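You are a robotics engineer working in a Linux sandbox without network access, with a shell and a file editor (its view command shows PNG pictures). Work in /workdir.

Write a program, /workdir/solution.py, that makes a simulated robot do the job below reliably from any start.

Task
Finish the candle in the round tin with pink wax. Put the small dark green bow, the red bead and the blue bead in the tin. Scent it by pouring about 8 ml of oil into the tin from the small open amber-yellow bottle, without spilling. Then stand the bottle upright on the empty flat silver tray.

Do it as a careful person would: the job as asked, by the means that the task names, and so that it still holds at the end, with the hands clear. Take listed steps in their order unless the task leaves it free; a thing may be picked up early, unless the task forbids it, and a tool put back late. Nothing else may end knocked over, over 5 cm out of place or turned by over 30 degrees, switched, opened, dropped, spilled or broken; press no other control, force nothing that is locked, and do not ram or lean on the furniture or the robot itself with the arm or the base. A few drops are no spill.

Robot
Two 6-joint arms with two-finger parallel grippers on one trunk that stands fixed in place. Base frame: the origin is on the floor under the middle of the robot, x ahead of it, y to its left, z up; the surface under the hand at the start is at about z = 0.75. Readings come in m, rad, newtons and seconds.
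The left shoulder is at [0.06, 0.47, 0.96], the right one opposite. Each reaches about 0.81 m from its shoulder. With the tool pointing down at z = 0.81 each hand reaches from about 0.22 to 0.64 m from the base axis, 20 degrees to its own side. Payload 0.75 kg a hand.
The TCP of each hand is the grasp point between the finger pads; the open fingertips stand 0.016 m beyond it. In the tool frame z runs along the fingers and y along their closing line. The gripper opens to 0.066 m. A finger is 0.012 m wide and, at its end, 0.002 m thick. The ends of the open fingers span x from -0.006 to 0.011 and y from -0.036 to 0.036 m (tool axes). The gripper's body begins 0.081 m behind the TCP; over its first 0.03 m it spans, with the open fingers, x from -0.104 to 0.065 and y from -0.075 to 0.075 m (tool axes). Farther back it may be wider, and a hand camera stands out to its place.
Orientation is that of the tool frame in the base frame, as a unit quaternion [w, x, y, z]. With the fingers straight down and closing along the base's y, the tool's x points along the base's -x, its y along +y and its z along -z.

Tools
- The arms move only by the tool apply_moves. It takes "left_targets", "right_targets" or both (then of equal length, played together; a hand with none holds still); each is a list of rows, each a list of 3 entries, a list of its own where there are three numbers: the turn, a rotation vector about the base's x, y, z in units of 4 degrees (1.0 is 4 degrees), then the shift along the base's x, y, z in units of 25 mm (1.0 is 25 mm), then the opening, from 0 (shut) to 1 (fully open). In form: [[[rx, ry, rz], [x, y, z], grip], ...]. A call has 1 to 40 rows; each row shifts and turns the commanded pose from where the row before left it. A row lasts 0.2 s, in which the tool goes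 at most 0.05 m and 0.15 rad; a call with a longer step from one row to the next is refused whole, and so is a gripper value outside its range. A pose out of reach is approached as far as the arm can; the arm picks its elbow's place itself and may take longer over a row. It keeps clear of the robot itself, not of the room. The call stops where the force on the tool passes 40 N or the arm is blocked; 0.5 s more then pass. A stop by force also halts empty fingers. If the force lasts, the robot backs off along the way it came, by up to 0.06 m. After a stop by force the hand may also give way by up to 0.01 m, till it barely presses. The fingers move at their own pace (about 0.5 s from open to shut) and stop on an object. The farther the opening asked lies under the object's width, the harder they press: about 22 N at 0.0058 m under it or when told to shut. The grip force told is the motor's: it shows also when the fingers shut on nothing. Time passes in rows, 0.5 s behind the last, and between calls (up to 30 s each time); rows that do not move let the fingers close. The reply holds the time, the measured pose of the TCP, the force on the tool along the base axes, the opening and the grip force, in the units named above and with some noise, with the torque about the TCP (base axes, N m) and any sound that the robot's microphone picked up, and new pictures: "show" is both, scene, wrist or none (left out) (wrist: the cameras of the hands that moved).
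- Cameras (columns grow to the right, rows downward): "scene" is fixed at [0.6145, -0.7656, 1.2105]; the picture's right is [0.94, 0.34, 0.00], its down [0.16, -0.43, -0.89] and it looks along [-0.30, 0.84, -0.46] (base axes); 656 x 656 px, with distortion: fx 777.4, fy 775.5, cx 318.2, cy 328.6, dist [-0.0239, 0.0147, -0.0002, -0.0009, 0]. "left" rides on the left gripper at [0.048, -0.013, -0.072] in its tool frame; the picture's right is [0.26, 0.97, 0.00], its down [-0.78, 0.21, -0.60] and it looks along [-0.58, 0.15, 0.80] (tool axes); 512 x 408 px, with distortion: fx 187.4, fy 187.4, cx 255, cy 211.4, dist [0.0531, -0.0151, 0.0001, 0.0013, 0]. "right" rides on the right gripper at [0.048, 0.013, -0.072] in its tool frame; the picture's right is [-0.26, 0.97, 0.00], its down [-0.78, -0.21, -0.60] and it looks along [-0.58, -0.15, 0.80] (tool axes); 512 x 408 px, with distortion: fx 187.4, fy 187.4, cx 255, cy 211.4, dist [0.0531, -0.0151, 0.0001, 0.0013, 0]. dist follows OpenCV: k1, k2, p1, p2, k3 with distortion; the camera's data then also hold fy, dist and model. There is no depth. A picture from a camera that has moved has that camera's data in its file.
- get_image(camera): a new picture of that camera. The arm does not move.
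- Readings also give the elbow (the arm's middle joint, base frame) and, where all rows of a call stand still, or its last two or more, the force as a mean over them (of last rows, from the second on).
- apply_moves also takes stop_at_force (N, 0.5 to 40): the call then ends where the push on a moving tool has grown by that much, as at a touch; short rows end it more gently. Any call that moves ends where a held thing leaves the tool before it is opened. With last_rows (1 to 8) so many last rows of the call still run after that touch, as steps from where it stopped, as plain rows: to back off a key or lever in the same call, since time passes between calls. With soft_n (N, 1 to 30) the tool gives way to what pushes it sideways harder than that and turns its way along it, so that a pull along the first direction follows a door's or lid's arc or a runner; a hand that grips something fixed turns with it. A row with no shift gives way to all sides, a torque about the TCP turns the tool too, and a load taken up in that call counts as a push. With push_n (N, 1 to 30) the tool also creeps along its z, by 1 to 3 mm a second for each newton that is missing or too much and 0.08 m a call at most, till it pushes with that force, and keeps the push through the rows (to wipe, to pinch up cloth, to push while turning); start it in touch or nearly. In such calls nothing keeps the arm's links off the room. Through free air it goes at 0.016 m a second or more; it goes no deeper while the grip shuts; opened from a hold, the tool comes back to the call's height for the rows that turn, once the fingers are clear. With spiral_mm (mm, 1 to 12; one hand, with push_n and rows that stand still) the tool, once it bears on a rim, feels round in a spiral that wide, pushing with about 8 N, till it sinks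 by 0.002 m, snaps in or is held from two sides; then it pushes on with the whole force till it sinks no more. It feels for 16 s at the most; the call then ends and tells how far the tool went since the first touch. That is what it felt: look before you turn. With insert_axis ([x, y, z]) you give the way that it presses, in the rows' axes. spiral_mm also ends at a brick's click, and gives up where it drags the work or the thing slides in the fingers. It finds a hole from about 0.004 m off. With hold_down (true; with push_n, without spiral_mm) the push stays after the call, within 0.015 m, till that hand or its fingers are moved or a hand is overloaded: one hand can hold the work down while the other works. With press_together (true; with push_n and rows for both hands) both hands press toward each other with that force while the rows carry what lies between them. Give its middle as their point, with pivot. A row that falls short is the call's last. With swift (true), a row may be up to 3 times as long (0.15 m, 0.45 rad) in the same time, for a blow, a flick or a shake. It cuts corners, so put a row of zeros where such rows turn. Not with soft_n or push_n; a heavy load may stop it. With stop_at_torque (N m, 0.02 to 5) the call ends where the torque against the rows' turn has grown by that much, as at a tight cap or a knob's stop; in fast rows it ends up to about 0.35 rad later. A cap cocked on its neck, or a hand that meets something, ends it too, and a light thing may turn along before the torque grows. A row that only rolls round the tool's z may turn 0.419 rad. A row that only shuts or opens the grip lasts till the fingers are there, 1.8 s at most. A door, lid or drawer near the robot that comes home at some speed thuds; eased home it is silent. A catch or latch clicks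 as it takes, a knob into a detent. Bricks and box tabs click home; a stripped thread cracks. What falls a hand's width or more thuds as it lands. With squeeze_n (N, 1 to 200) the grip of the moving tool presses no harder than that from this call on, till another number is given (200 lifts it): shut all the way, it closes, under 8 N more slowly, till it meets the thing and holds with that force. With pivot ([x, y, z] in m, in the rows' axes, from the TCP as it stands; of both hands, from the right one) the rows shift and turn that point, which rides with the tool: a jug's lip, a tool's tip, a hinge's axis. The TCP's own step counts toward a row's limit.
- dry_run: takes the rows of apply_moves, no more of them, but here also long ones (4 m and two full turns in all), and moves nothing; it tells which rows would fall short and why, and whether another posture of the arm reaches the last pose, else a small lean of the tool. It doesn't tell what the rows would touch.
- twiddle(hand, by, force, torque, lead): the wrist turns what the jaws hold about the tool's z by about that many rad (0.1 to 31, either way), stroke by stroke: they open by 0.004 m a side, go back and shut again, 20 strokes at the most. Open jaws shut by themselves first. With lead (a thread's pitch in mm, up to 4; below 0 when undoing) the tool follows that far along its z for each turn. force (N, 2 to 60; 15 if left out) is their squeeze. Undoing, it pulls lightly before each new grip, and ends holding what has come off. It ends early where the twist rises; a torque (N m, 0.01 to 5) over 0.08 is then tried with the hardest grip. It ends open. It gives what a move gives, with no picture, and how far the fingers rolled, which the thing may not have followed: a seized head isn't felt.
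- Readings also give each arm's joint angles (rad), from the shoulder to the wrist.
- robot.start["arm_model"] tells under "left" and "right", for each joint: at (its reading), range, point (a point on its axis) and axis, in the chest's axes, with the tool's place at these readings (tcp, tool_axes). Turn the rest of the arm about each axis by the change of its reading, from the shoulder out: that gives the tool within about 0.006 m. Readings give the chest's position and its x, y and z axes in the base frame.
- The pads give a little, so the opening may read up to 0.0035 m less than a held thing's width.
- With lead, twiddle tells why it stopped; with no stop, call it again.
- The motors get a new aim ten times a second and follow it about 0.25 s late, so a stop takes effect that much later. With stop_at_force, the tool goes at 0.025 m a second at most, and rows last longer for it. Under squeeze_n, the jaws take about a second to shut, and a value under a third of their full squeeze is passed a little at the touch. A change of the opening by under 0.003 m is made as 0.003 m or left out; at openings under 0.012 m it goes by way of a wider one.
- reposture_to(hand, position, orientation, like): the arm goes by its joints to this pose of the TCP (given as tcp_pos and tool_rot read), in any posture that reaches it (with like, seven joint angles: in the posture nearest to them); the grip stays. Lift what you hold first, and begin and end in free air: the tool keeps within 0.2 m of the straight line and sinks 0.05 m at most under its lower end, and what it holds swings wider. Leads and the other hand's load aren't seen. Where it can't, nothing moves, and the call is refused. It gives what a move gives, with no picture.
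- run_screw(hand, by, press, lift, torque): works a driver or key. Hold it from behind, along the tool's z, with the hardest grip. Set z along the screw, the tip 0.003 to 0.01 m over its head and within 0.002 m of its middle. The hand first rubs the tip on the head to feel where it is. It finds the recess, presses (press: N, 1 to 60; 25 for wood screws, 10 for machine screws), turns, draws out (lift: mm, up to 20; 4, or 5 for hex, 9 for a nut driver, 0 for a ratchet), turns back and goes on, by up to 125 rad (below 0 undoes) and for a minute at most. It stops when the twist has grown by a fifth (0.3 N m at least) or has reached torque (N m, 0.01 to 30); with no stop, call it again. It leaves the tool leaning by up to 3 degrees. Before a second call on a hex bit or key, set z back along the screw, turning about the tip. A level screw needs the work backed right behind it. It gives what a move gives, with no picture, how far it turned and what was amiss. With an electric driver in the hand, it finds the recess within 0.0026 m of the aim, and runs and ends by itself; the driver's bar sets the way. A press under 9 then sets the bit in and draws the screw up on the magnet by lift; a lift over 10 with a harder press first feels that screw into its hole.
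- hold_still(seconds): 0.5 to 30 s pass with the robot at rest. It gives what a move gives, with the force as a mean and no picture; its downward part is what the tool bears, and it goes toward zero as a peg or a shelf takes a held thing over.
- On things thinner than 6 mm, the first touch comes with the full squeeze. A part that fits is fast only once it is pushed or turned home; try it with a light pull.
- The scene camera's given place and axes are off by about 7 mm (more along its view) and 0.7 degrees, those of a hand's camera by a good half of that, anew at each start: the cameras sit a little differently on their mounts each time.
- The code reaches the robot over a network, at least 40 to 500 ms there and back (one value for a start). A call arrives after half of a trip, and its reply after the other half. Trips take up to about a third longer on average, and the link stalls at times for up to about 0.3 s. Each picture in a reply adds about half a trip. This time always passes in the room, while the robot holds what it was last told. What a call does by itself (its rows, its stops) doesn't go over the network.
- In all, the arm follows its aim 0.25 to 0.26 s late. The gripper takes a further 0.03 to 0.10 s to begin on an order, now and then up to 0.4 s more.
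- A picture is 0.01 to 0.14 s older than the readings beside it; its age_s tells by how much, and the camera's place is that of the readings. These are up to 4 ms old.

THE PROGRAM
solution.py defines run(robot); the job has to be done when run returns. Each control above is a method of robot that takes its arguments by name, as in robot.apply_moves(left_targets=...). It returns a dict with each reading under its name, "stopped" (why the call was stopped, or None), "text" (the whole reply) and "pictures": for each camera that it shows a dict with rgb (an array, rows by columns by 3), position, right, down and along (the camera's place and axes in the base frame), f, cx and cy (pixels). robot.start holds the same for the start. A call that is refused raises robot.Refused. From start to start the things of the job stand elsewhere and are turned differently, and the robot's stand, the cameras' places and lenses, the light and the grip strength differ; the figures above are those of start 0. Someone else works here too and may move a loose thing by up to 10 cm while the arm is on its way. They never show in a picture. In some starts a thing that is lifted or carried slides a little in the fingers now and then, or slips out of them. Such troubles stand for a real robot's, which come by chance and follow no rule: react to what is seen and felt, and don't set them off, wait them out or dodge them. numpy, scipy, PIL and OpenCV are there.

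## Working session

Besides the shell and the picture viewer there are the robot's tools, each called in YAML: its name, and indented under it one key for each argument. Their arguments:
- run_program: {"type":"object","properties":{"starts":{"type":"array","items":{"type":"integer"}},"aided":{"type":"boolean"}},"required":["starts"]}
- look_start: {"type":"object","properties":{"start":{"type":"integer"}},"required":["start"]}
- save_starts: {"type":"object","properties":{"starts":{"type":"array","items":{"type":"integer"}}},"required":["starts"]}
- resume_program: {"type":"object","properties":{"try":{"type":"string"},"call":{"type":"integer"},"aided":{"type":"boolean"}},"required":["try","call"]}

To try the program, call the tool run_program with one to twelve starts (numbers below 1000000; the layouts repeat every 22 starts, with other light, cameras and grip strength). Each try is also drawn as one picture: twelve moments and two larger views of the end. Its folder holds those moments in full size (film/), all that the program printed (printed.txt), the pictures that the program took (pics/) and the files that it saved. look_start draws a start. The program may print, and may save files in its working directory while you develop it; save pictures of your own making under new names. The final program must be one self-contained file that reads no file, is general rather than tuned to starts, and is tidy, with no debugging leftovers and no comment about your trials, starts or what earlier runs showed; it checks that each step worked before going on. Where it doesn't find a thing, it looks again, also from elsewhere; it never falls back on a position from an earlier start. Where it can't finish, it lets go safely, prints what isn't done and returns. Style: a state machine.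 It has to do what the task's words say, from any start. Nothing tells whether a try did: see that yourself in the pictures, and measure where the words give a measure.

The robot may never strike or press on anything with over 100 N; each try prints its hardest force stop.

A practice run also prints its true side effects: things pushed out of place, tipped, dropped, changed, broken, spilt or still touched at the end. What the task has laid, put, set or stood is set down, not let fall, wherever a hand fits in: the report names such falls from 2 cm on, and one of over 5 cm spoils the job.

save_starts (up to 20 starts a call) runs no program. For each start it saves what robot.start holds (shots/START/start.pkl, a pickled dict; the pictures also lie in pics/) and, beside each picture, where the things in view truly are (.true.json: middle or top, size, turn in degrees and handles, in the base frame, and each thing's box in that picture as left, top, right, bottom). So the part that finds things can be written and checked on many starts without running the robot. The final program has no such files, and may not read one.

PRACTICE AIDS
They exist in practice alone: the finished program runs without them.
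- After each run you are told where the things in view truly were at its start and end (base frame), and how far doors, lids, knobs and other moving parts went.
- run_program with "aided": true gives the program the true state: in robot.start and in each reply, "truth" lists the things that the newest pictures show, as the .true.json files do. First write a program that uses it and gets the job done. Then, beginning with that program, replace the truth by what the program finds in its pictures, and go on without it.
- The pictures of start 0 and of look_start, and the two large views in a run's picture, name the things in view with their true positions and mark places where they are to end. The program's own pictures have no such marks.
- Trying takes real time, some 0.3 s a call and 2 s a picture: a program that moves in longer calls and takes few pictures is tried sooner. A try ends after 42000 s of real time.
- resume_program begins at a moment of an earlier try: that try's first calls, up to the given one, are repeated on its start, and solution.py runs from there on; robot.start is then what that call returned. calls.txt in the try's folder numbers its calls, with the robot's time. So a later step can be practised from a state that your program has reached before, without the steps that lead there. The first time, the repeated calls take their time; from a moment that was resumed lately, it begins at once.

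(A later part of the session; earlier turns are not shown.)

```bash
cd /workdir; mkdir -p dev viz; cat > dev/tab.py <<'E'
import json,glob,pickle,numpy as np
def truth(s):
    d={}
    for c in ['scene','right','left']:
        for t in json.load(open(f'/workdir/shots/{s}/pics/000_{c}.true.json'))['things']:
            d.setdefault(t['name'],t)
    return d
if __name__=='__main__':
  for s in range(40):
    d=truth(s); st=pickle.load(open(f'shots/{s}/start.pkl','rb'))
    print('==',s,'L',st['left_tcp_pos'],'R',st['right_tcp_pos'],'cam',st['pictures']['scene']['position'],st['pictures']['scene']['along'],st['pictures']['scene']['f'],st['pictures']['left']['f'],st['pictures']['scene']['rgb'].shape,st['pictures']['left']['rgb'].shape)
    if s<24:
      for k,t in d.items():
        if any(w in k for w in ['bow','tin','bead','bottle','tray']) and 'melting' not in k: print('    ',k,t['centre'],t.get('size'),t.get('yaw'),t.get('tilt'))
      print('    other:',[(k,t['centre'][:2]) for k,t in d.items() if not any(w in k for w in ['bow','tin','bead','bottle','tray','leaf','button','dial','spoon'])])
E
python3 dev/tab.py
```

```text
== 0 L [0.3498, 0.0542, 1.0047] R [0.4262, -0.3567, 1.0107] cam [ 0.6145 -0.7656  1.2105] [-0.301   0.8351 -0.4604] 777.4 187.4 (656, 656, 3) (408, 512, 3)
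     green resin bow [0.488, -0.269, 0.752] [0.02, 0.012, 0.005] -41.0 0
     candle tin [0.537, -0.193, 0.763] [0.058, 0.056, 0.026] 66.0 0
     red glass bead [0.297, -0.093, 0.757] [0.014, 0.013, 0.013] 19.0 0
     blue glass bead [0.529, -0.322, 0.757] [0.014, 0.013, 0.013] 5.0 0
     yellow fragrance oil bottle [0.405, -0.031, 0.783] [0.035, 0.035, 0.067] -56.0 0
     cooling tray [0.412, 0.181, 0.756] [0.13, 0.22, 0.012] 102.0 0
     white glass bead [0.48, -0.31, 0.757] [0.014, 0.013, 0.013] -90.0 0
     yellow fragrance oil bottle cap [0.36, -0.09, 0.757] [0.037, 0.035, 0.015] -90.0 0
    other: [('steel tweezers', [0.668, -0.408]), ('hot plate', [0.71, 0.016])]
== 1 L [0.3447, 0.0833, 1.0337] R [0.296, -0.1947, 1.1054] cam [ 0.3305 -0.6994  1.4347] [-0.0094  0.7483 -0.6633] 671.9 187.4 (656, 656, 3) (408, 512, 3)
     green resin bow [0.308, -0.226, 0.752] [0.02, 0.012, 0.005] -97.0 0
     candle tin [0.439, -0.115, 0.763] [0.058, 0.056, 0.026] -49.0 0
     red glass bead [0.271, -0.083, 0.757] [0.014, 0.013, 0.013] -59.0 0
     blue glass bead [0.535, -0.297, 0.757] [0.014, 0.013, 0.013] -37.0 0
     yellow fragrance oil bottle [0.479, -0.001, 0.783] [0.035, 0.035, 0.067] -95.0 0
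     cooling tray [0.344, 0.247, 0.756] [0.13, 0.22, 0.012] 39.0 0
     yellow fragrance oil bottle cap [0.36, -0.04, 0.757] [0.037, 0.035, 0.015] -90.0 0
     white glass bead [0.48, -0.26, 0.757] [0.014, 0.013, 0.013] -90.0 0
    other: [('hot plate', [0.71, 0.066])]
== 2 L [0.3455, 0.0785, 1.0358] R [0.3101, -0.1715, 1.1065] cam [-0.1358 -0.3976  1.4082] [ 0.5776  0.5028 -0.6431] 662.0 187.4 (656, 656, 3) (408, 512, 3)
     green resin bow [0.414, -0.301, 0.752] [0.02, 0.012, 0.005] 44.0 0
     candle tin [0.548, -0.047, 0.763] [0.058, 0.056, 0.026] 115.0 0
     red glass bead [0.336, -0.193, 0.757] [0.014, 0.013, 0.013] 175.0 0
     blue glass bead [0.415, -0.23, 0.757] [0.014, 0.013, 0.013] -61.0 0
     yellow fragrance oil bottle [0.482, 0.035, 0.783] [0.035, 0.035, 0.067] 92.0 0
     cooling tray [0.411, 0.208, 0.756] [0.13, 0.22, 0.012] 174.0 0
     yellow fragrance oil bottle cap [0.36, -0.04, 0.757] [0.037, 0.035, 0.015] -90.0 0
     white glass bead [0.48, -0.26, 0.757] [0.014, 0.013, 0.013] -90.0 0
    other: [('hot plate', [0.71, 0.066])]
== 3 L [0.2777, 0.0842, 1.0615] R [0.3607, -0.2101, 1.009] cam [ 0.8486 -0.4146  1.4704] [-0.5055  0.4352 -0.745 ] 718.4 187.4 (656, 656, 3) (408, 512, 3)
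     green resin bow [0.568, -0.156, 0.752] [0.02, 0.012, 0.005] 160.0 0
     candle tin [0.452, -0.055, 0.763] [0.058, 0.056, 0.026] 167.0 0
     red glass bead [0.285, -0.091, 0.757] [0.014, 0.013, 0.013] 46.0 0
     blue glass bead [0.606, -0.232, 0.757] [0.014, 0.013, 0.013] 146.0 0
     yellow fragrance oil bottle [0.569, 0.026, 0.783] [0.035, 0.035, 0.067] -3.0 0
     cooling tray [0.408, 0.227, 0.756] [0.13, 0.22, 0.012] 154.0 0
     white glass bead [0.48, -0.26, 0.757] [0.014, 0.013, 0.013] -90.0 0
     yellow fragrance oil bottle cap [0.36, -0.04, 0.757] [0.037, 0.035, 0.015] -90.0 0
    other: [('steel tweezers', [0.668, -0.358])]
== 4 L [0.3341, 0.1176, 1.0488] R [0.3492, -0.2296, 1.0485] cam [ 0.7442 -0.4758  1.4512] [-0.4922  0.5131 -0.7032] 675.3 187.4 (656, 656, 3) (408, 512, 3)
     green resin bow [0.447, -0.082, 0.752] [0.02, 0.012, 0.005] 16.0 0
     candle tin [0.546, -0.047, 0.763] [0.058, 0.056, 0.026] 22.0 0
     red glass bead [0.305, -0.153, 0.757] [0.014, 0.013, 0.013] -64.0 0
     blue glass bead [0.455, -0.299, 0.757] [0.014, 0.013, 0.013] -159.0 0
     yellow fragrance oil bottle [0.568, 0.037, 0.783] [0.035, 0.035, 0.067] 78.0 0
     cooling tray [0.298, 0.219, 0.756] [0.13, 0.22, 0.012] 6.0 0
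     white glass bead [0.48, -0.26, 0.757] [0.014, 0.013, 0.013] -90.0 0
     yellow fragrance oil bottle cap [0.36, -0.04, 0.757] [0.037, 0.035, 0.015] -90.0 0
    other: [('steel tweezers', [0.668, -0.358])]
== 5 L [0.3434, 0.088, 1.0449] R [0.3502, -0.2291, 1.0701] cam [ 0.8706 -0.0906  1.5454] [-0.6105  0.0724 -0.7887] 740.2 187.4 (656, 656, 3) (408, 512, 3)
     green resin bow [0.361, -0.268, 0.752] [0.02, 0.012, 0.005] 87.0 0
     candle tin [0.556, -0.106, 0.763] [0.058, 0.056, 0.026] -174.0 0
     red glass bead [0.356, -0.132, 0.757] [0.014, 0.013, 0.013] 132.0 0
     blue glass bead [0.493, -0.222, 0.757] [0.014, 0.013, 0.013] 57.0 0
     yellow fragrance oil bottle [0.572, -0.011, 0.783] [0.035, 0.035, 0.067] 4.0 0
     cooling tray [0.349, 0.225, 0.756] [0.13, 0.22, 0.012] -46.0 0
     yellow fragrance oil bottle cap [0.36, -0.09, 0.757] [0.037, 0.035, 0.015] -90.0 0
     white glass bead [0.48, -0.31, 0.757] [0.014, 0.013, 0.013] -90.0 0
    other: []
== 6 L [0.3376, 0.1066, 1.0102] R [0.3211, -0.1495, 1.0354] cam [ 0.8758 -0.3518  1.3066] [-0.6895  0.4602 -0.5593] 832.9 187.4 (656, 656, 3) (408, 512, 3)
     green resin bow [0.411, -0.176, 0.752] [0.02, 0.012, 0.005] -172.0 0
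     candle tin [0.365, -0.1, 0.763] [0.058, 0.056, 0.026] -33.0 0
     red glass bead [0.254, -0.218, 0.757] [0.014, 0.013, 0.013] -68.0 0
     blue glass bead [0.525, -0.046, 0.757] [0.014, 0.013, 0.013] -84.0 0
     yellow fragrance oil bottle [0.383, 0.077, 0.783] [0.035, 0.035, 0.067] -18.0 0
     cooling tray [0.358, 0.286, 0.756] [0.13, 0.22, 0.012] -3.0 0
     yellow fragrance oil bottle cap [0.31, 0.01, 0.757] [0.037, 0.035, 0.015] -90.0 0
     white glass bead [0.43, -0.21, 0.757] [0.014, 0.013, 0.013] -90.0 0
    other: [('hot plate', [0.66, 0.116]), ('steel tweezers', [0.618, -0.308]), ('hot plate plug', [0.662, 0.32])]
== 7 L [0.3279, 0.1327, 1.0122] R [0.3837, -0.1656, 0.9814] cam [0.9304 0.1683 1.4384] [-0.7173 -0.1229 -0.6859] 795.0 187.4 (656, 656, 3) (408, 512, 3)
     green resin bow [0.323, -0.055, 0.752] [0.02, 0.012, 0.005] 102.0 0
     candle tin [0.554, -0.046, 0.763] [0.058, 0.056, 0.026] 68.0 0
     red glass bead [0.411, -0.157, 0.757] [0.014, 0.013, 0.013] -43.0 0
     blue glass bead [0.445, 0.011, 0.757] [0.014, 0.013, 0.013] 65.0 0
     yellow fragrance oil bottle [0.525, 0.106, 0.783] [0.035, 0.035, 0.067] 127.0 0
     cooling tray [0.474, 0.25, 0.756] [0.13, 0.22, 0.012] -70.0 0
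     white glass bead [0.48, -0.21, 0.757] [0.014, 0.013, 0.013] -90.0 0
     yellow fragrance oil bottle cap [0.36, 0.01, 0.757] [0.037, 0.035, 0.015] -90.0 0
    other: [('steel tweezers', [0.668, -0.308]), ('hot plate', [0.71, 0.116])]
== 8 L [0.3538, 0.0176, 0.9787] R [0.3934, -0.3853, 1.1067] cam [ 0.2398 -0.8354  1.1015] [ 0.2528  0.9214 -0.2951] 657.0 187.4 (656, 656, 3) (408, 512, 3)
     green resin bow [0.415, -0.36, 0.752] [0.02, 0.012, 0.005] -37.0 0
     candle tin [0.57, -0.192, 0.763] [0.058, 0.056, 0.026] 94.0 0
     red glass bead [0.301, -0.215, 0.757] [0.014, 0.013, 0.013] -70.0 0
     blue glass bead [0.64, -0.288, 0.757] [0.014, 0.013, 0.013] 55.0 0
     yellow fragrance oil bottle [0.547, -0.096, 0.783] [0.035, 0.035, 0.067] -110.0 0
     cooling tray [0.485, 0.159, 0.756] [0.13, 0.22, 0.012] -165.0 0
     yellow fragrance oil bottle cap [0.36, -0.09, 0.757] [0.037, 0.035, 0.015] -90.0 0
     white glass bead [0.48, -0.31, 0.757] [0.014, 0.013, 0.013] -90.0 0
    other: [('hot plate', [0.71, 0.016]), ('steel tweezers', [0.668, -0.408])]
== 9 L [0.2881, 0.0353, 1.056] R [0.3543, -0.335, 1.0568] cam [ 0.6264 -0.3982  1.56  ] [-0.3216  0.4127 -0.8522] 869.6 187.4 (656, 656, 3) (408, 512, 3)
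     green resin bow [0.346, -0.144, 0.752] [0.02, 0.012, 0.005] -133.0 0
     candle tin [0.435, -0.156, 0.763] [0.058, 0.056, 0.026] 81.0 0
     red glass bead [0.417, -0.263, 0.757] [0.014, 0.013, 0.013] -67.0 0
     blue glass bead [0.543, -0.155, 0.757] [0.014, 0.013, 0.013] 23.0 0
     yellow fragrance oil bottle [0.416, -0.076, 0.783] [0.035, 0.035, 0.067] 57.0 0
     cooling tray [0.468, 0.117, 0.756] [0.13, 0.22, 0.012] 152.0 0
     white glass bead [0.48, -0.31, 0.757] [0.014, 0.013, 0.013] -90.0 0
     yellow fragrance oil bottle cap [0.36, -0.09, 0.757] [0.037, 0.035, 0.015] -90.0 0
    other: [('steel tweezers', [0.668, -0.408])]
== 10 L [0.28, 0.0758, 1.0711] R [0.3952, -0.2361, 1.0136] cam [ 0.593  -0.6626  1.2411] [-0.3127  0.8121 -0.4927] 774.6 187.4 (656, 656, 3) (408, 512, 3)
     green resin bow [0.502, -0.058, 0.752] [0.02, 0.012, 0.005] -20.0 0
     candle tin [0.395, -0.064, 0.763] [0.058, 0.056, 0.026] 143.0 0
     red glass bead [0.263, -0.097, 0.757] [0.014, 0.013, 0.013] -137.0 0
     blue glass bead [0.554, -0.204, 0.757] [0.014, 0.013, 0.013] 3.0 0
     yellow fragrance oil bottle [0.451, 0.098, 0.783] [0.035, 0.035, 0.067] -108.0 0
     cooling tray [0.425, 0.275, 0.756] [0.13, 0.22, 0.012] -82.0 0
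     white glass bead [0.43, -0.21, 0.757] [0.014, 0.013, 0.013] -90.0 0
     yellow fragrance oil bottle cap [0.31, 0.01, 0.757] [0.037, 0.035, 0.015] -90.0 0
     pink glass bead [0.744, -0.333, 0.757] [0.014, 0.013, 0.013] -50.0 0
    other: [('steel tweezers', [0.618, -0.308])]
== 11 L [0.2673, 0.1129, 1.089] R [0.3782, -0.1778, 0.9812] cam [ 0.6982 -0.5011  1.3472] [-0.4929  0.6403 -0.5892] 672.4 187.4 (656, 656, 3) (408, 512, 3)
     green resin bow [0.339, -0.075, 0.752] [0.02, 0.012, 0.005] -179.0 0
     candle tin [0.568, -0.003, 0.763] [0.058, 0.056, 0.026] -45.0 0
     red glass bead [0.269, -0.066, 0.757] [0.014, 0.013, 0.013] 44.0 0
     blue glass bead [0.384, -0.174, 0.757] [0.014, 0.013, 0.013] -80.0 0
     yellow fragrance oil bottle [0.461, 0.138, 0.783] [0.035, 0.035, 0.067] 101.0 0
     cooling tray [0.356, 0.327, 0.756] [0.13, 0.22, 0.012] -129.0 0
     white glass bead [0.48, -0.21, 0.757] [0.014, 0.013, 0.013] -90.0 0
     yellow fragrance oil bottle cap [0.36, 0.01, 0.757] [0.037, 0.035, 0.015] -90.0 0
    other: [('steel tweezers', [0.668, -0.308])]
== 12 L [0.3481, 0.0635, 0.9803] R [0.3377, -0.2471, 1.0822] cam [ 0.2865 -0.8244  1.1877] [ 0.1232  0.9047 -0.4079] 813.8 187.4 (656, 656, 3) (408, 512, 3)
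     green resin bow [0.509, -0.351, 0.752] [0.02, 0.012, 0.005] 69.0 0
     candle tin [0.574, -0.16, 0.763] [0.058, 0.056, 0.026] -108.0 0
     red glass bead [0.272, -0.158, 0.757] [0.014, 0.013, 0.013] -11.0 0
     blue glass bead [0.409, -0.151, 0.757] [0.014, 0.013, 0.013] 113.0 0
     yellow fragrance oil bottle [0.564, -0.011, 0.783] [0.035, 0.035, 0.067] -120.0 0
     cooling tray [0.476, 0.197, 0.756] [0.13, 0.22, 0.012] 98.0 0
     yellow fragrance oil bottle cap [0.36, -0.09, 0.757] [0.037, 0.035, 0.015] -90.0 0
     white glass bead [0.48, -0.31, 0.757] [0.014, 0.013, 0.013] -90.0 0
    other: [('hot plate', [0.71, 0.016]), ('hot plate plug', [0.712, 0.22])]
== 13 L [0.2866, 0.0463, 1.0517] R [0.365, -0.33, 1.0639] cam [ 0.6294 -0.8136  1.0818] [-0.3519  0.892  -0.2839] 761.4 187.4 (656, 656, 3) (408, 512, 3)
     green resin bow [0.467, -0.367, 0.752] [0.02, 0.012, 0.005] 7.0 0
     candle tin [0.494, -0.128, 0.763] [0.058, 0.056, 0.026] 163.0 0
     red glass bead [0.488, -0.235, 0.757] [0.014, 0.013, 0.013] 54.0 0
     blue glass bead [0.446, -0.243, 0.757] [0.014, 0.013, 0.013] 137.0 0
     yellow fragrance oil bottle [0.557, 0.005, 0.783] [0.035, 0.035, 0.067] -161.0 0
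     cooling tray [0.339, 0.263, 0.756] [0.13, 0.22, 0.012] -165.0 0
     white glass bead [0.48, -0.31, 0.757] [0.014, 0.013, 0.013] -90.0 0
     yellow fragrance oil bottle cap [0.36, -0.09, 0.757] [0.037, 0.035, 0.015] -90.0 0
    other: [('steel tweezers', [0.668, -0.408])]
== 14 L [0.2844, 0.0577, 1.0457] R [0.443, -0.3279, 1.0302] cam [ 0.861  -1.0819  1.108 ] [-0.4117  0.8904 -0.1943] 869.6 187.4 (656, 656, 3) (408, 512, 3)
     green resin bow [0.468, -0.261, 0.752] [0.02, 0.012, 0.005] -14.0 0
     candle tin [0.441, -0.149, 0.763] [0.058, 0.056, 0.026] -92.0 0
     red glass bead [0.281, -0.143, 0.757] [0.014, 0.013, 0.013] 143.0 0
     blue glass bead [0.567, -0.284, 0.757] [0.014, 0.013, 0.013] 98.0 0
     yellow fragrance oil bottle [0.33, -0.015, 0.783] [0.035, 0.035, 0.067] -35.0 0
     cooling tray [0.463, 0.155, 0.756] [0.13, 0.22, 0.012] 92.0 0
     white glass bead [0.48, -0.31, 0.757] [0.014, 0.013, 0.013] -90.0 0
     yellow fragrance oil bottle cap [0.36, -0.09, 0.757] [0.037, 0.035, 0.015] -90.0 0
    other: [('steel tweezers', [0.668, -0.408]), ('curled wax shaving', [0.703, -0.433])]
== 15 L [0.3475, 0.0667, 0.9798] R [0.3164, -0.1591, 1.0702] cam [0.9323 0.2945 1.4693] [-0.6087 -0.4098 -0.6793] 681.9 187.4 (656, 656, 3) (408, 512, 3)
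     green resin bow [0.619, -0.225, 0.752] [0.02, 0.012, 0.005] -50.0 0
     candle tin [0.492, -0.105, 0.763] [0.058, 0.056, 0.026] -52.0 0
     red glass bead [0.371, -0.1, 0.757] [0.014, 0.013, 0.013] -115.0 0
     blue glass bead [0.61, -0.129, 0.757] [0.014, 0.013, 0.013] 148.0 0
     yellow fragrance oil bottle [0.57, 0.089, 0.783] [0.035, 0.035, 0.067] -44.0 0
     cooling tray [0.39, 0.119, 0.756] [0.13, 0.22, 0.012] 3.0 0
     yellow fragrance oil bottle cap [0.41, -0.04, 0.757] [0.037, 0.035, 0.015] -90.0 0
     white glass bead [0.53, -0.26, 0.757] [0.014, 0.013, 0.013] -90.0 0
    other: []
== 16 L [0.3425, 0.0882, 0.9807] R [0.3661, -0.202, 1.003] cam [0.8718 0.1052 1.4892] [-0.647  -0.1055 -0.7551] 792.4 187.4 (656, 656, 3) (408, 512, 3)
     green resin bow [0.366, -0.166, 0.752] [0.02, 0.012, 0.005] -166.0 0
     candle tin [0.422, -0.105, 0.763] [0.058, 0.056, 0.026] 35.0 0
     red glass bead [0.442, -0.215, 0.757] [0.014, 0.013, 0.013] 138.0 0
     blue glass bead [0.581, -0.082, 0.757] [0.014, 0.013, 0.013] 137.0 0
     yellow fragrance oil bottle [0.372, 0.0, 0.783] [0.035, 0.035, 0.067] -4.0 0
     cooling tray [0.415, 0.17, 0.756] [0.13, 0.22, 0.012] -17.0 0
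     yellow fragrance oil bottle cap [0.31, -0.04, 0.757] [0.037, 0.035, 0.015] -90.0 0
     white glass bead [0.43, -0.26, 0.757] [0.014, 0.013, 0.013] -90.0 0
    other: [('hot plate', [0.66, 0.066]), ('steel tweezers', [0.618, -0.358]), ('hot plate plug', [0.662, 0.27])]
== 17 L [0.3525, 0.0348, 1.0019] R [0.3608, -0.3679, 1.0924] cam [ 1.0126 -0.2799  1.3331] [-0.7697  0.1801 -0.6125] 693.1 187.4 (656, 656, 3) (408, 512, 3)
     green resin bow [0.384, -0.289, 0.752] [0.02, 0.012, 0.005] 176.0 0
     candle tin [0.587, -0.189, 0.763] [0.058, 0.056, 0.026] -11.0 0
     red glass bead [0.317, -0.228, 0.757] [0.014, 0.013, 0.013] -132.0 0
     blue glass bead [0.574, -0.286, 0.757] [0.014, 0.013, 0.013] -35.0 0
     yellow fragrance oil bottle [0.568, -0.06, 0.783] [0.035, 0.035, 0.067] 11.0 0
     cooling tray [0.474, 0.094, 0.756] [0.13, 0.22, 0.012] 88.0 0
     yellow fragrance oil bottle cap [0.36, -0.09, 0.757] [0.037, 0.035, 0.015] -90.0 0
     white glass bead [0.48, -0.31, 0.757] [0.014, 0.013, 0.013] -90.0 0
    other: [('hot plate', [0.71, 0.016])]
== 18 L [0.3489, 0.059, 0.9803] R [0.4069, -0.2953, 1.0339] cam [-0.0795 -0.4676  1.3958] [ 0.5139  0.5697 -0.6414] 786.8 187.4 (656, 656, 3) (408, 512, 3)
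     green resin bow [0.376, -0.289, 0.752] [0.02, 0.012, 0.005] 40.0 0
     candle tin [0.542, -0.12, 0.763] [0.058, 0.056, 0.026] -38.0 0
     red glass bead [0.254, -0.19, 0.757] [0.014, 0.013, 0.013] 42.0 0
     blue glass bead [0.402, -0.149, 0.757] [0.014, 0.013, 0.013] -180.0 0
     yellow fragrance oil bottle [0.442, 0.042, 0.783] [0.035, 0.035, 0.067] 41.0 0
     cooling tray [0.457, 0.197, 0.756] [0.13, 0.22, 0.012] 56.0 0
     yellow fragrance oil bottle cap [0.36, -0.04, 0.757] [0.037, 0.035, 0.015] -90.0 0
     white glass bead [0.48, -0.26, 0.757] [0.014, 0.013, 0.013] -90.0 0
    other: [('steel tweezers', [0.668, -0.358]), ('hot plate', [0.71, 0.066])]
== 19 L [0.3423, 0.0895, 0.9803] R [0.3773, -0.2967, 1.0359] cam [ 0.988  -0.6857  1.7685] [-0.4633  0.4857 -0.7412] 869.6 187.4 (656, 656, 3) (408, 512, 3)
     green resin bow [0.453, -0.216, 0.752] [0.02, 0.012, 0.005] -25.0 0
     candle tin [0.523, -0.135, 0.763] [0.058, 0.056, 0.026] -20.0 0
     red glass bead [0.384, -0.238, 0.757] [0.014, 0.013, 0.013] -16.0 0
     blue glass bead [0.612, -0.324, 0.757] [0.014, 0.013, 0.013] -40.0 0
     yellow fragrance oil bottle [0.494, -0.043, 0.783] [0.035, 0.035, 0.067] 32.0 0
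     cooling tray [0.37, 0.274, 0.756] [0.13, 0.22, 0.012] 125.0 0
     yellow fragrance oil bottle cap [0.36, -0.09, 0.757] [0.037, 0.035, 0.015] -90.0 0
     white glass bead [0.48, -0.31, 0.757] [0.014, 0.013, 0.013] -90.0 0
    other: [('steel tweezers', [0.668, -0.408]), ('hot plate', [0.71, 0.016]), ('hot plate plug', [0.712, 0.22])]
== 20 L [0.2775, 0.0843, 1.062] R [0.3805, -0.2273, 1.0518] cam [ 0.0804 -0.6433  1.1351] [ 0.4542  0.8199 -0.3484] 667.2 187.4 (656, 656, 3) (408, 512, 3)
     green resin bow [0.534, -0.217, 0.752] [0.02, 0.012, 0.005] 160.0 0
     candle tin [0.516, -0.06, 0.763] [0.058, 0.056, 0.026] 149.0 0
     red glass bead [0.342, -0.239, 0.757] [0.014, 0.013, 0.013] 46.0 0
     blue glass bead [0.602, -0.198, 0.757] [0.014, 0.013, 0.013] 117.0 0
     yellow fragrance oil bottle [0.526, 0.041, 0.783] [0.035, 0.035, 0.067] -99.0 0
     cooling tray [0.473, 0.316, 0.756] [0.13, 0.22, 0.012] 42.0 0
     white glass bead [0.53, -0.26, 0.757] [0.014, 0.013, 0.013] -90.0 0
     yellow fragrance oil bottle cap [0.41, -0.04, 0.757] [0.037, 0.035, 0.015] -90.0 0
    other: []
== 21 L [0.3364, 0.1098, 0.9808] R [0.3615, -0.2111, 1.0201] cam [0.9446 0.0192 1.5352] [-0.6727 -0.0643 -0.7371] 691.7 187.4 (656, 656, 3) (408, 512, 3)
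     green resin bow [0.34, -0.2, 0.752] [0.02, 0.012, 0.005] 115.0 0
     candle tin [0.496, -0.1, 0.763] [0.058, 0.056, 0.026] -43.0 0
     red glass bead [0.419, -0.003, 0.757] [0.014, 0.013, 0.013] 165.0 0
     blue glass bead [0.571, -0.247, 0.757] [0.014, 0.013, 0.013] -138.0 0
     yellow fragrance oil bottle [0.552, -0.021, 0.783] [0.035, 0.035, 0.067] 36.0 0
     cooling tray [0.327, 0.209, 0.756] [0.13, 0.22, 0.012] 15.0 0
     yellow fragrance oil bottle cap [0.36, -0.04, 0.757] [0.037, 0.035, 0.015] -90.0 0
     white glass bead [0.48, -0.26, 0.757] [0.014, 0.013, 0.013] -90.0 0
    other: [('hot plate', [0.71, 0.066]), ('steel tweezers', [0.668, -0.358]), ('hot plate plug', [0.712, 0.27])]
== 22 L [0.3528, 0.0253, 0.9792] R [0.4245, -0.323, 1.0148] cam [ 0.2088 -0.7722  1.2474] [ 0.2415  0.8436 -0.4795] 761.9 187.4 (656, 656, 3) (408, 512, 3)
     green resin bow [0.488, -0.269, 0.752] [0.02, 0.012, 0.005] -41.0 0
     candle tin [0.537, -0.193, 0.763] [0.058, 0.056, 0.026] 66.0 0
     red glass bead [0.297, -0.093, 0.757] [0.014, 0.013, 0.013] 19.0 0
     blue glass bead [0.529, -0.322, 0.757] [0.014, 0.013, 0.013] 5.0 0
     yellow fragrance oil bottle [0.405, -0.031, 0.783] [0.035, 0.035, 0.067] -56.0 0
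     cooling tray [0.412, 0.181, 0.756] [0.13, 0.22, 0.012] 102.0 0
     yellow fragrance oil bottle cap [0.36, -0.09, 0.757] [0.037, 0.035, 0.015] -90.0 0
     white glass bead [0.48, -0.31, 0.757] [0.014, 0.013, 0.013] -90.0 0
    other: [('steel tweezers', [0.668, -0.408]), ('hot plate', [0.71, 0.016]), ('hot plate plug', [0.712, 0.22])]
== 23 L [0.3471, 0.0706, 1.0111] R [0.3235, -0.2655, 1.0943] cam [ 0.6545 -0.4976  1.5529] [-0.4047  0.4631 -0.7885] 619.8 187.4 (656, 656, 3) (408, 512, 3)
     green resin bow [0.308, -0.226, 0.752] [0.02, 0.012, 0.005] -97.0 0
     candle tin [0.439, -0.115, 0.763] [0.058, 0.056, 0.026] -49.0 0
     red glass bead [0.271, -0.083, 0.757] [0.014, 0.013, 0.013] -59.0 0
     blue glass bead [0.535, -0.297, 0.757] [0.014, 0.013, 0.013] -37.0 0
     yellow fragrance oil bottle [0.479, -0.001, 0.783] [0.035, 0.035, 0.067] -95.0 0
     cooling tray [0.344, 0.247, 0.756] [0.13, 0.22, 0.012] 39.0 0
     yellow fragrance oil bottle cap [0.36, -0.04, 0.757] [0.037, 0.035, 0.015] -90.0 0
     white glass bead [0.48, -0.26, 0.757] [0.014, 0.013, 0.013] -90.0 0
    other: [('hot plate', [0.71, 0.066])]
== 24 L [0.2858, 0.0488, 1.0438] R [0.3064, -0.1782, 1.1032] cam [ 0.6881 -0.4144  1.5454] [-0.4206  0.3952 -0.8167] 740.4 187.4 (656, 656, 3) (408, 512, 3)
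== 25 L [0.3409, 0.0946, 0.9798] R [0.3091, -0.1723, 1.0727] cam [ 0.7026 -0.6274  1.3296] [-0.3535  0.7232 -0.5933] 727.4 187.4 (656, 656, 3) (408, 512, 3)
== 26 L [0.3424, 0.0873, 0.9804] R [0.2979, -0.1908, 1.0949] cam [ 0.81   -0.2231  1.5583] [-0.5413  0.1883 -0.8195] 792.9 187.4 (656, 656, 3) (408, 512, 3)
== 27 L [0.3434, 0.0877, 1.0432] R [0.3547, -0.2215, 1.0359] cam [ 0.6233 -0.5312  1.4513] [-0.3775  0.5969 -0.708 ] 671.4 187.4 (656, 656, 3) (408, 512, 3)
== 28 L [0.3303, 0.1274, 1.0047] R [0.3584, -0.2154, 1.0571] cam [-0.3953 -0.6064  1.5068] [ 0.5931  0.585  -0.5532] 869.6 187.4 (656, 656, 3) (408, 512, 3)
== 29 L [0.3682, 0.1983, 1.0175] R [0.326, -0.1377, 1.0626] cam [0.824  0.0528 1.5457] [-0.5741  0.0163 -0.8186] 747.2 187.4 (656, 656, 3) (408, 512, 3)
== 30 L [0.3538, 0.0172, 0.9789] R [0.4241, -0.3158, 1.0424] cam [ 0.8122 -0.7497  1.0905] [-0.5601  0.776  -0.2899] 769.3 187.4 (656, 656, 3) (408, 512, 3)
== 31 L [0.3482, 0.0648, 1.0193] R [0.344, -0.2376, 1.0926] cam [0.9141 0.0568 1.4252] [-0.7048 -0.0993 -0.7024] 787.4 187.4 (656, 656, 3) (408, 512, 3)
== 32 L [0.2611, 0.1271, 1.0874] R [0.3669, -0.2012, 1.0286] cam [0.5484 0.7697 1.3368] [-0.2496 -0.8    -0.5456] 796.0 187.4 (656, 656, 3) (408, 512, 3)
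== 33 L [0.3295, 0.1299, 1.0435] R [0.3201, -0.1523, 1.0246] cam [ 0.465  -1.0216  1.1758] [-0.1215  0.958  -0.2599] 869.6 187.4 (656, 656, 3) (408, 512, 3)
== 34 L [0.2871, 0.042, 1.0573] R [0.3665, -0.2703, 1.0503] cam [ 0.6305 -0.5757  1.5168] [-0.2919  0.5608 -0.7748] 649.1 187.4 (656, 656, 3) (408, 512, 3)
== 35 L [0.3458, 0.0752, 0.9803] R [0.3948, -0.363, 1.0329] cam [ 0.7507 -0.7641  1.0583] [-0.5044  0.8279 -0.2454] 773.8 187.4 (656, 656, 3) (408, 512, 3)
== 36 L [0.3515, 0.0436, 1.0056] R [0.4268, -0.4086, 1.0347] cam [0.9979 0.1411 1.3101] [-0.7744 -0.2712 -0.5717] 584.5 187.4 (656, 656, 3) (408, 512, 3)
== 37 L [0.3355, 0.1141, 1.044] R [0.3507, -0.2281, 1.0547] cam [ 0.9225 -0.4618  1.352 ] [-0.5972  0.5009 -0.6265] 721.8 187.4 (656, 656, 3) (408, 512, 3)
== 38 L [0.3377, 0.1055, 0.9812] R [0.3006, -0.187, 1.1076] cam [0.8771 0.3007 1.4223] [-0.6755 -0.3708 -0.6373] 762.4 187.4 (656, 656, 3) (408, 512, 3)
== 39 L [0.288, 0.0327, 1.0543] R [0.4479, -0.3255, 1.0312] cam [ 0.9884 -0.872   1.4613] [-0.5317  0.6587 -0.5324] 869.6 187.4 (656, 656, 3) (408, 512, 3)
```

```bash
cd /workdir; python3 -c "
import cv2,numpy as np
for k in range(3):
    ims=[cv2.imread(f'shots/{s}/pics/000_scene.png') for s in range(k*9,k*9+9)]
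    for i,im in enumerate(ims): cv2.putText(im,str(k*9+i),(10,40),0,1.2,(0,255,255),2)
    cv2.imwrite(f'viz/scene{k}.png',np.vstack([np.hstack(ims[r*3:r*3+3]) for r in range(3)]))
"
```

```text
(no output)
```

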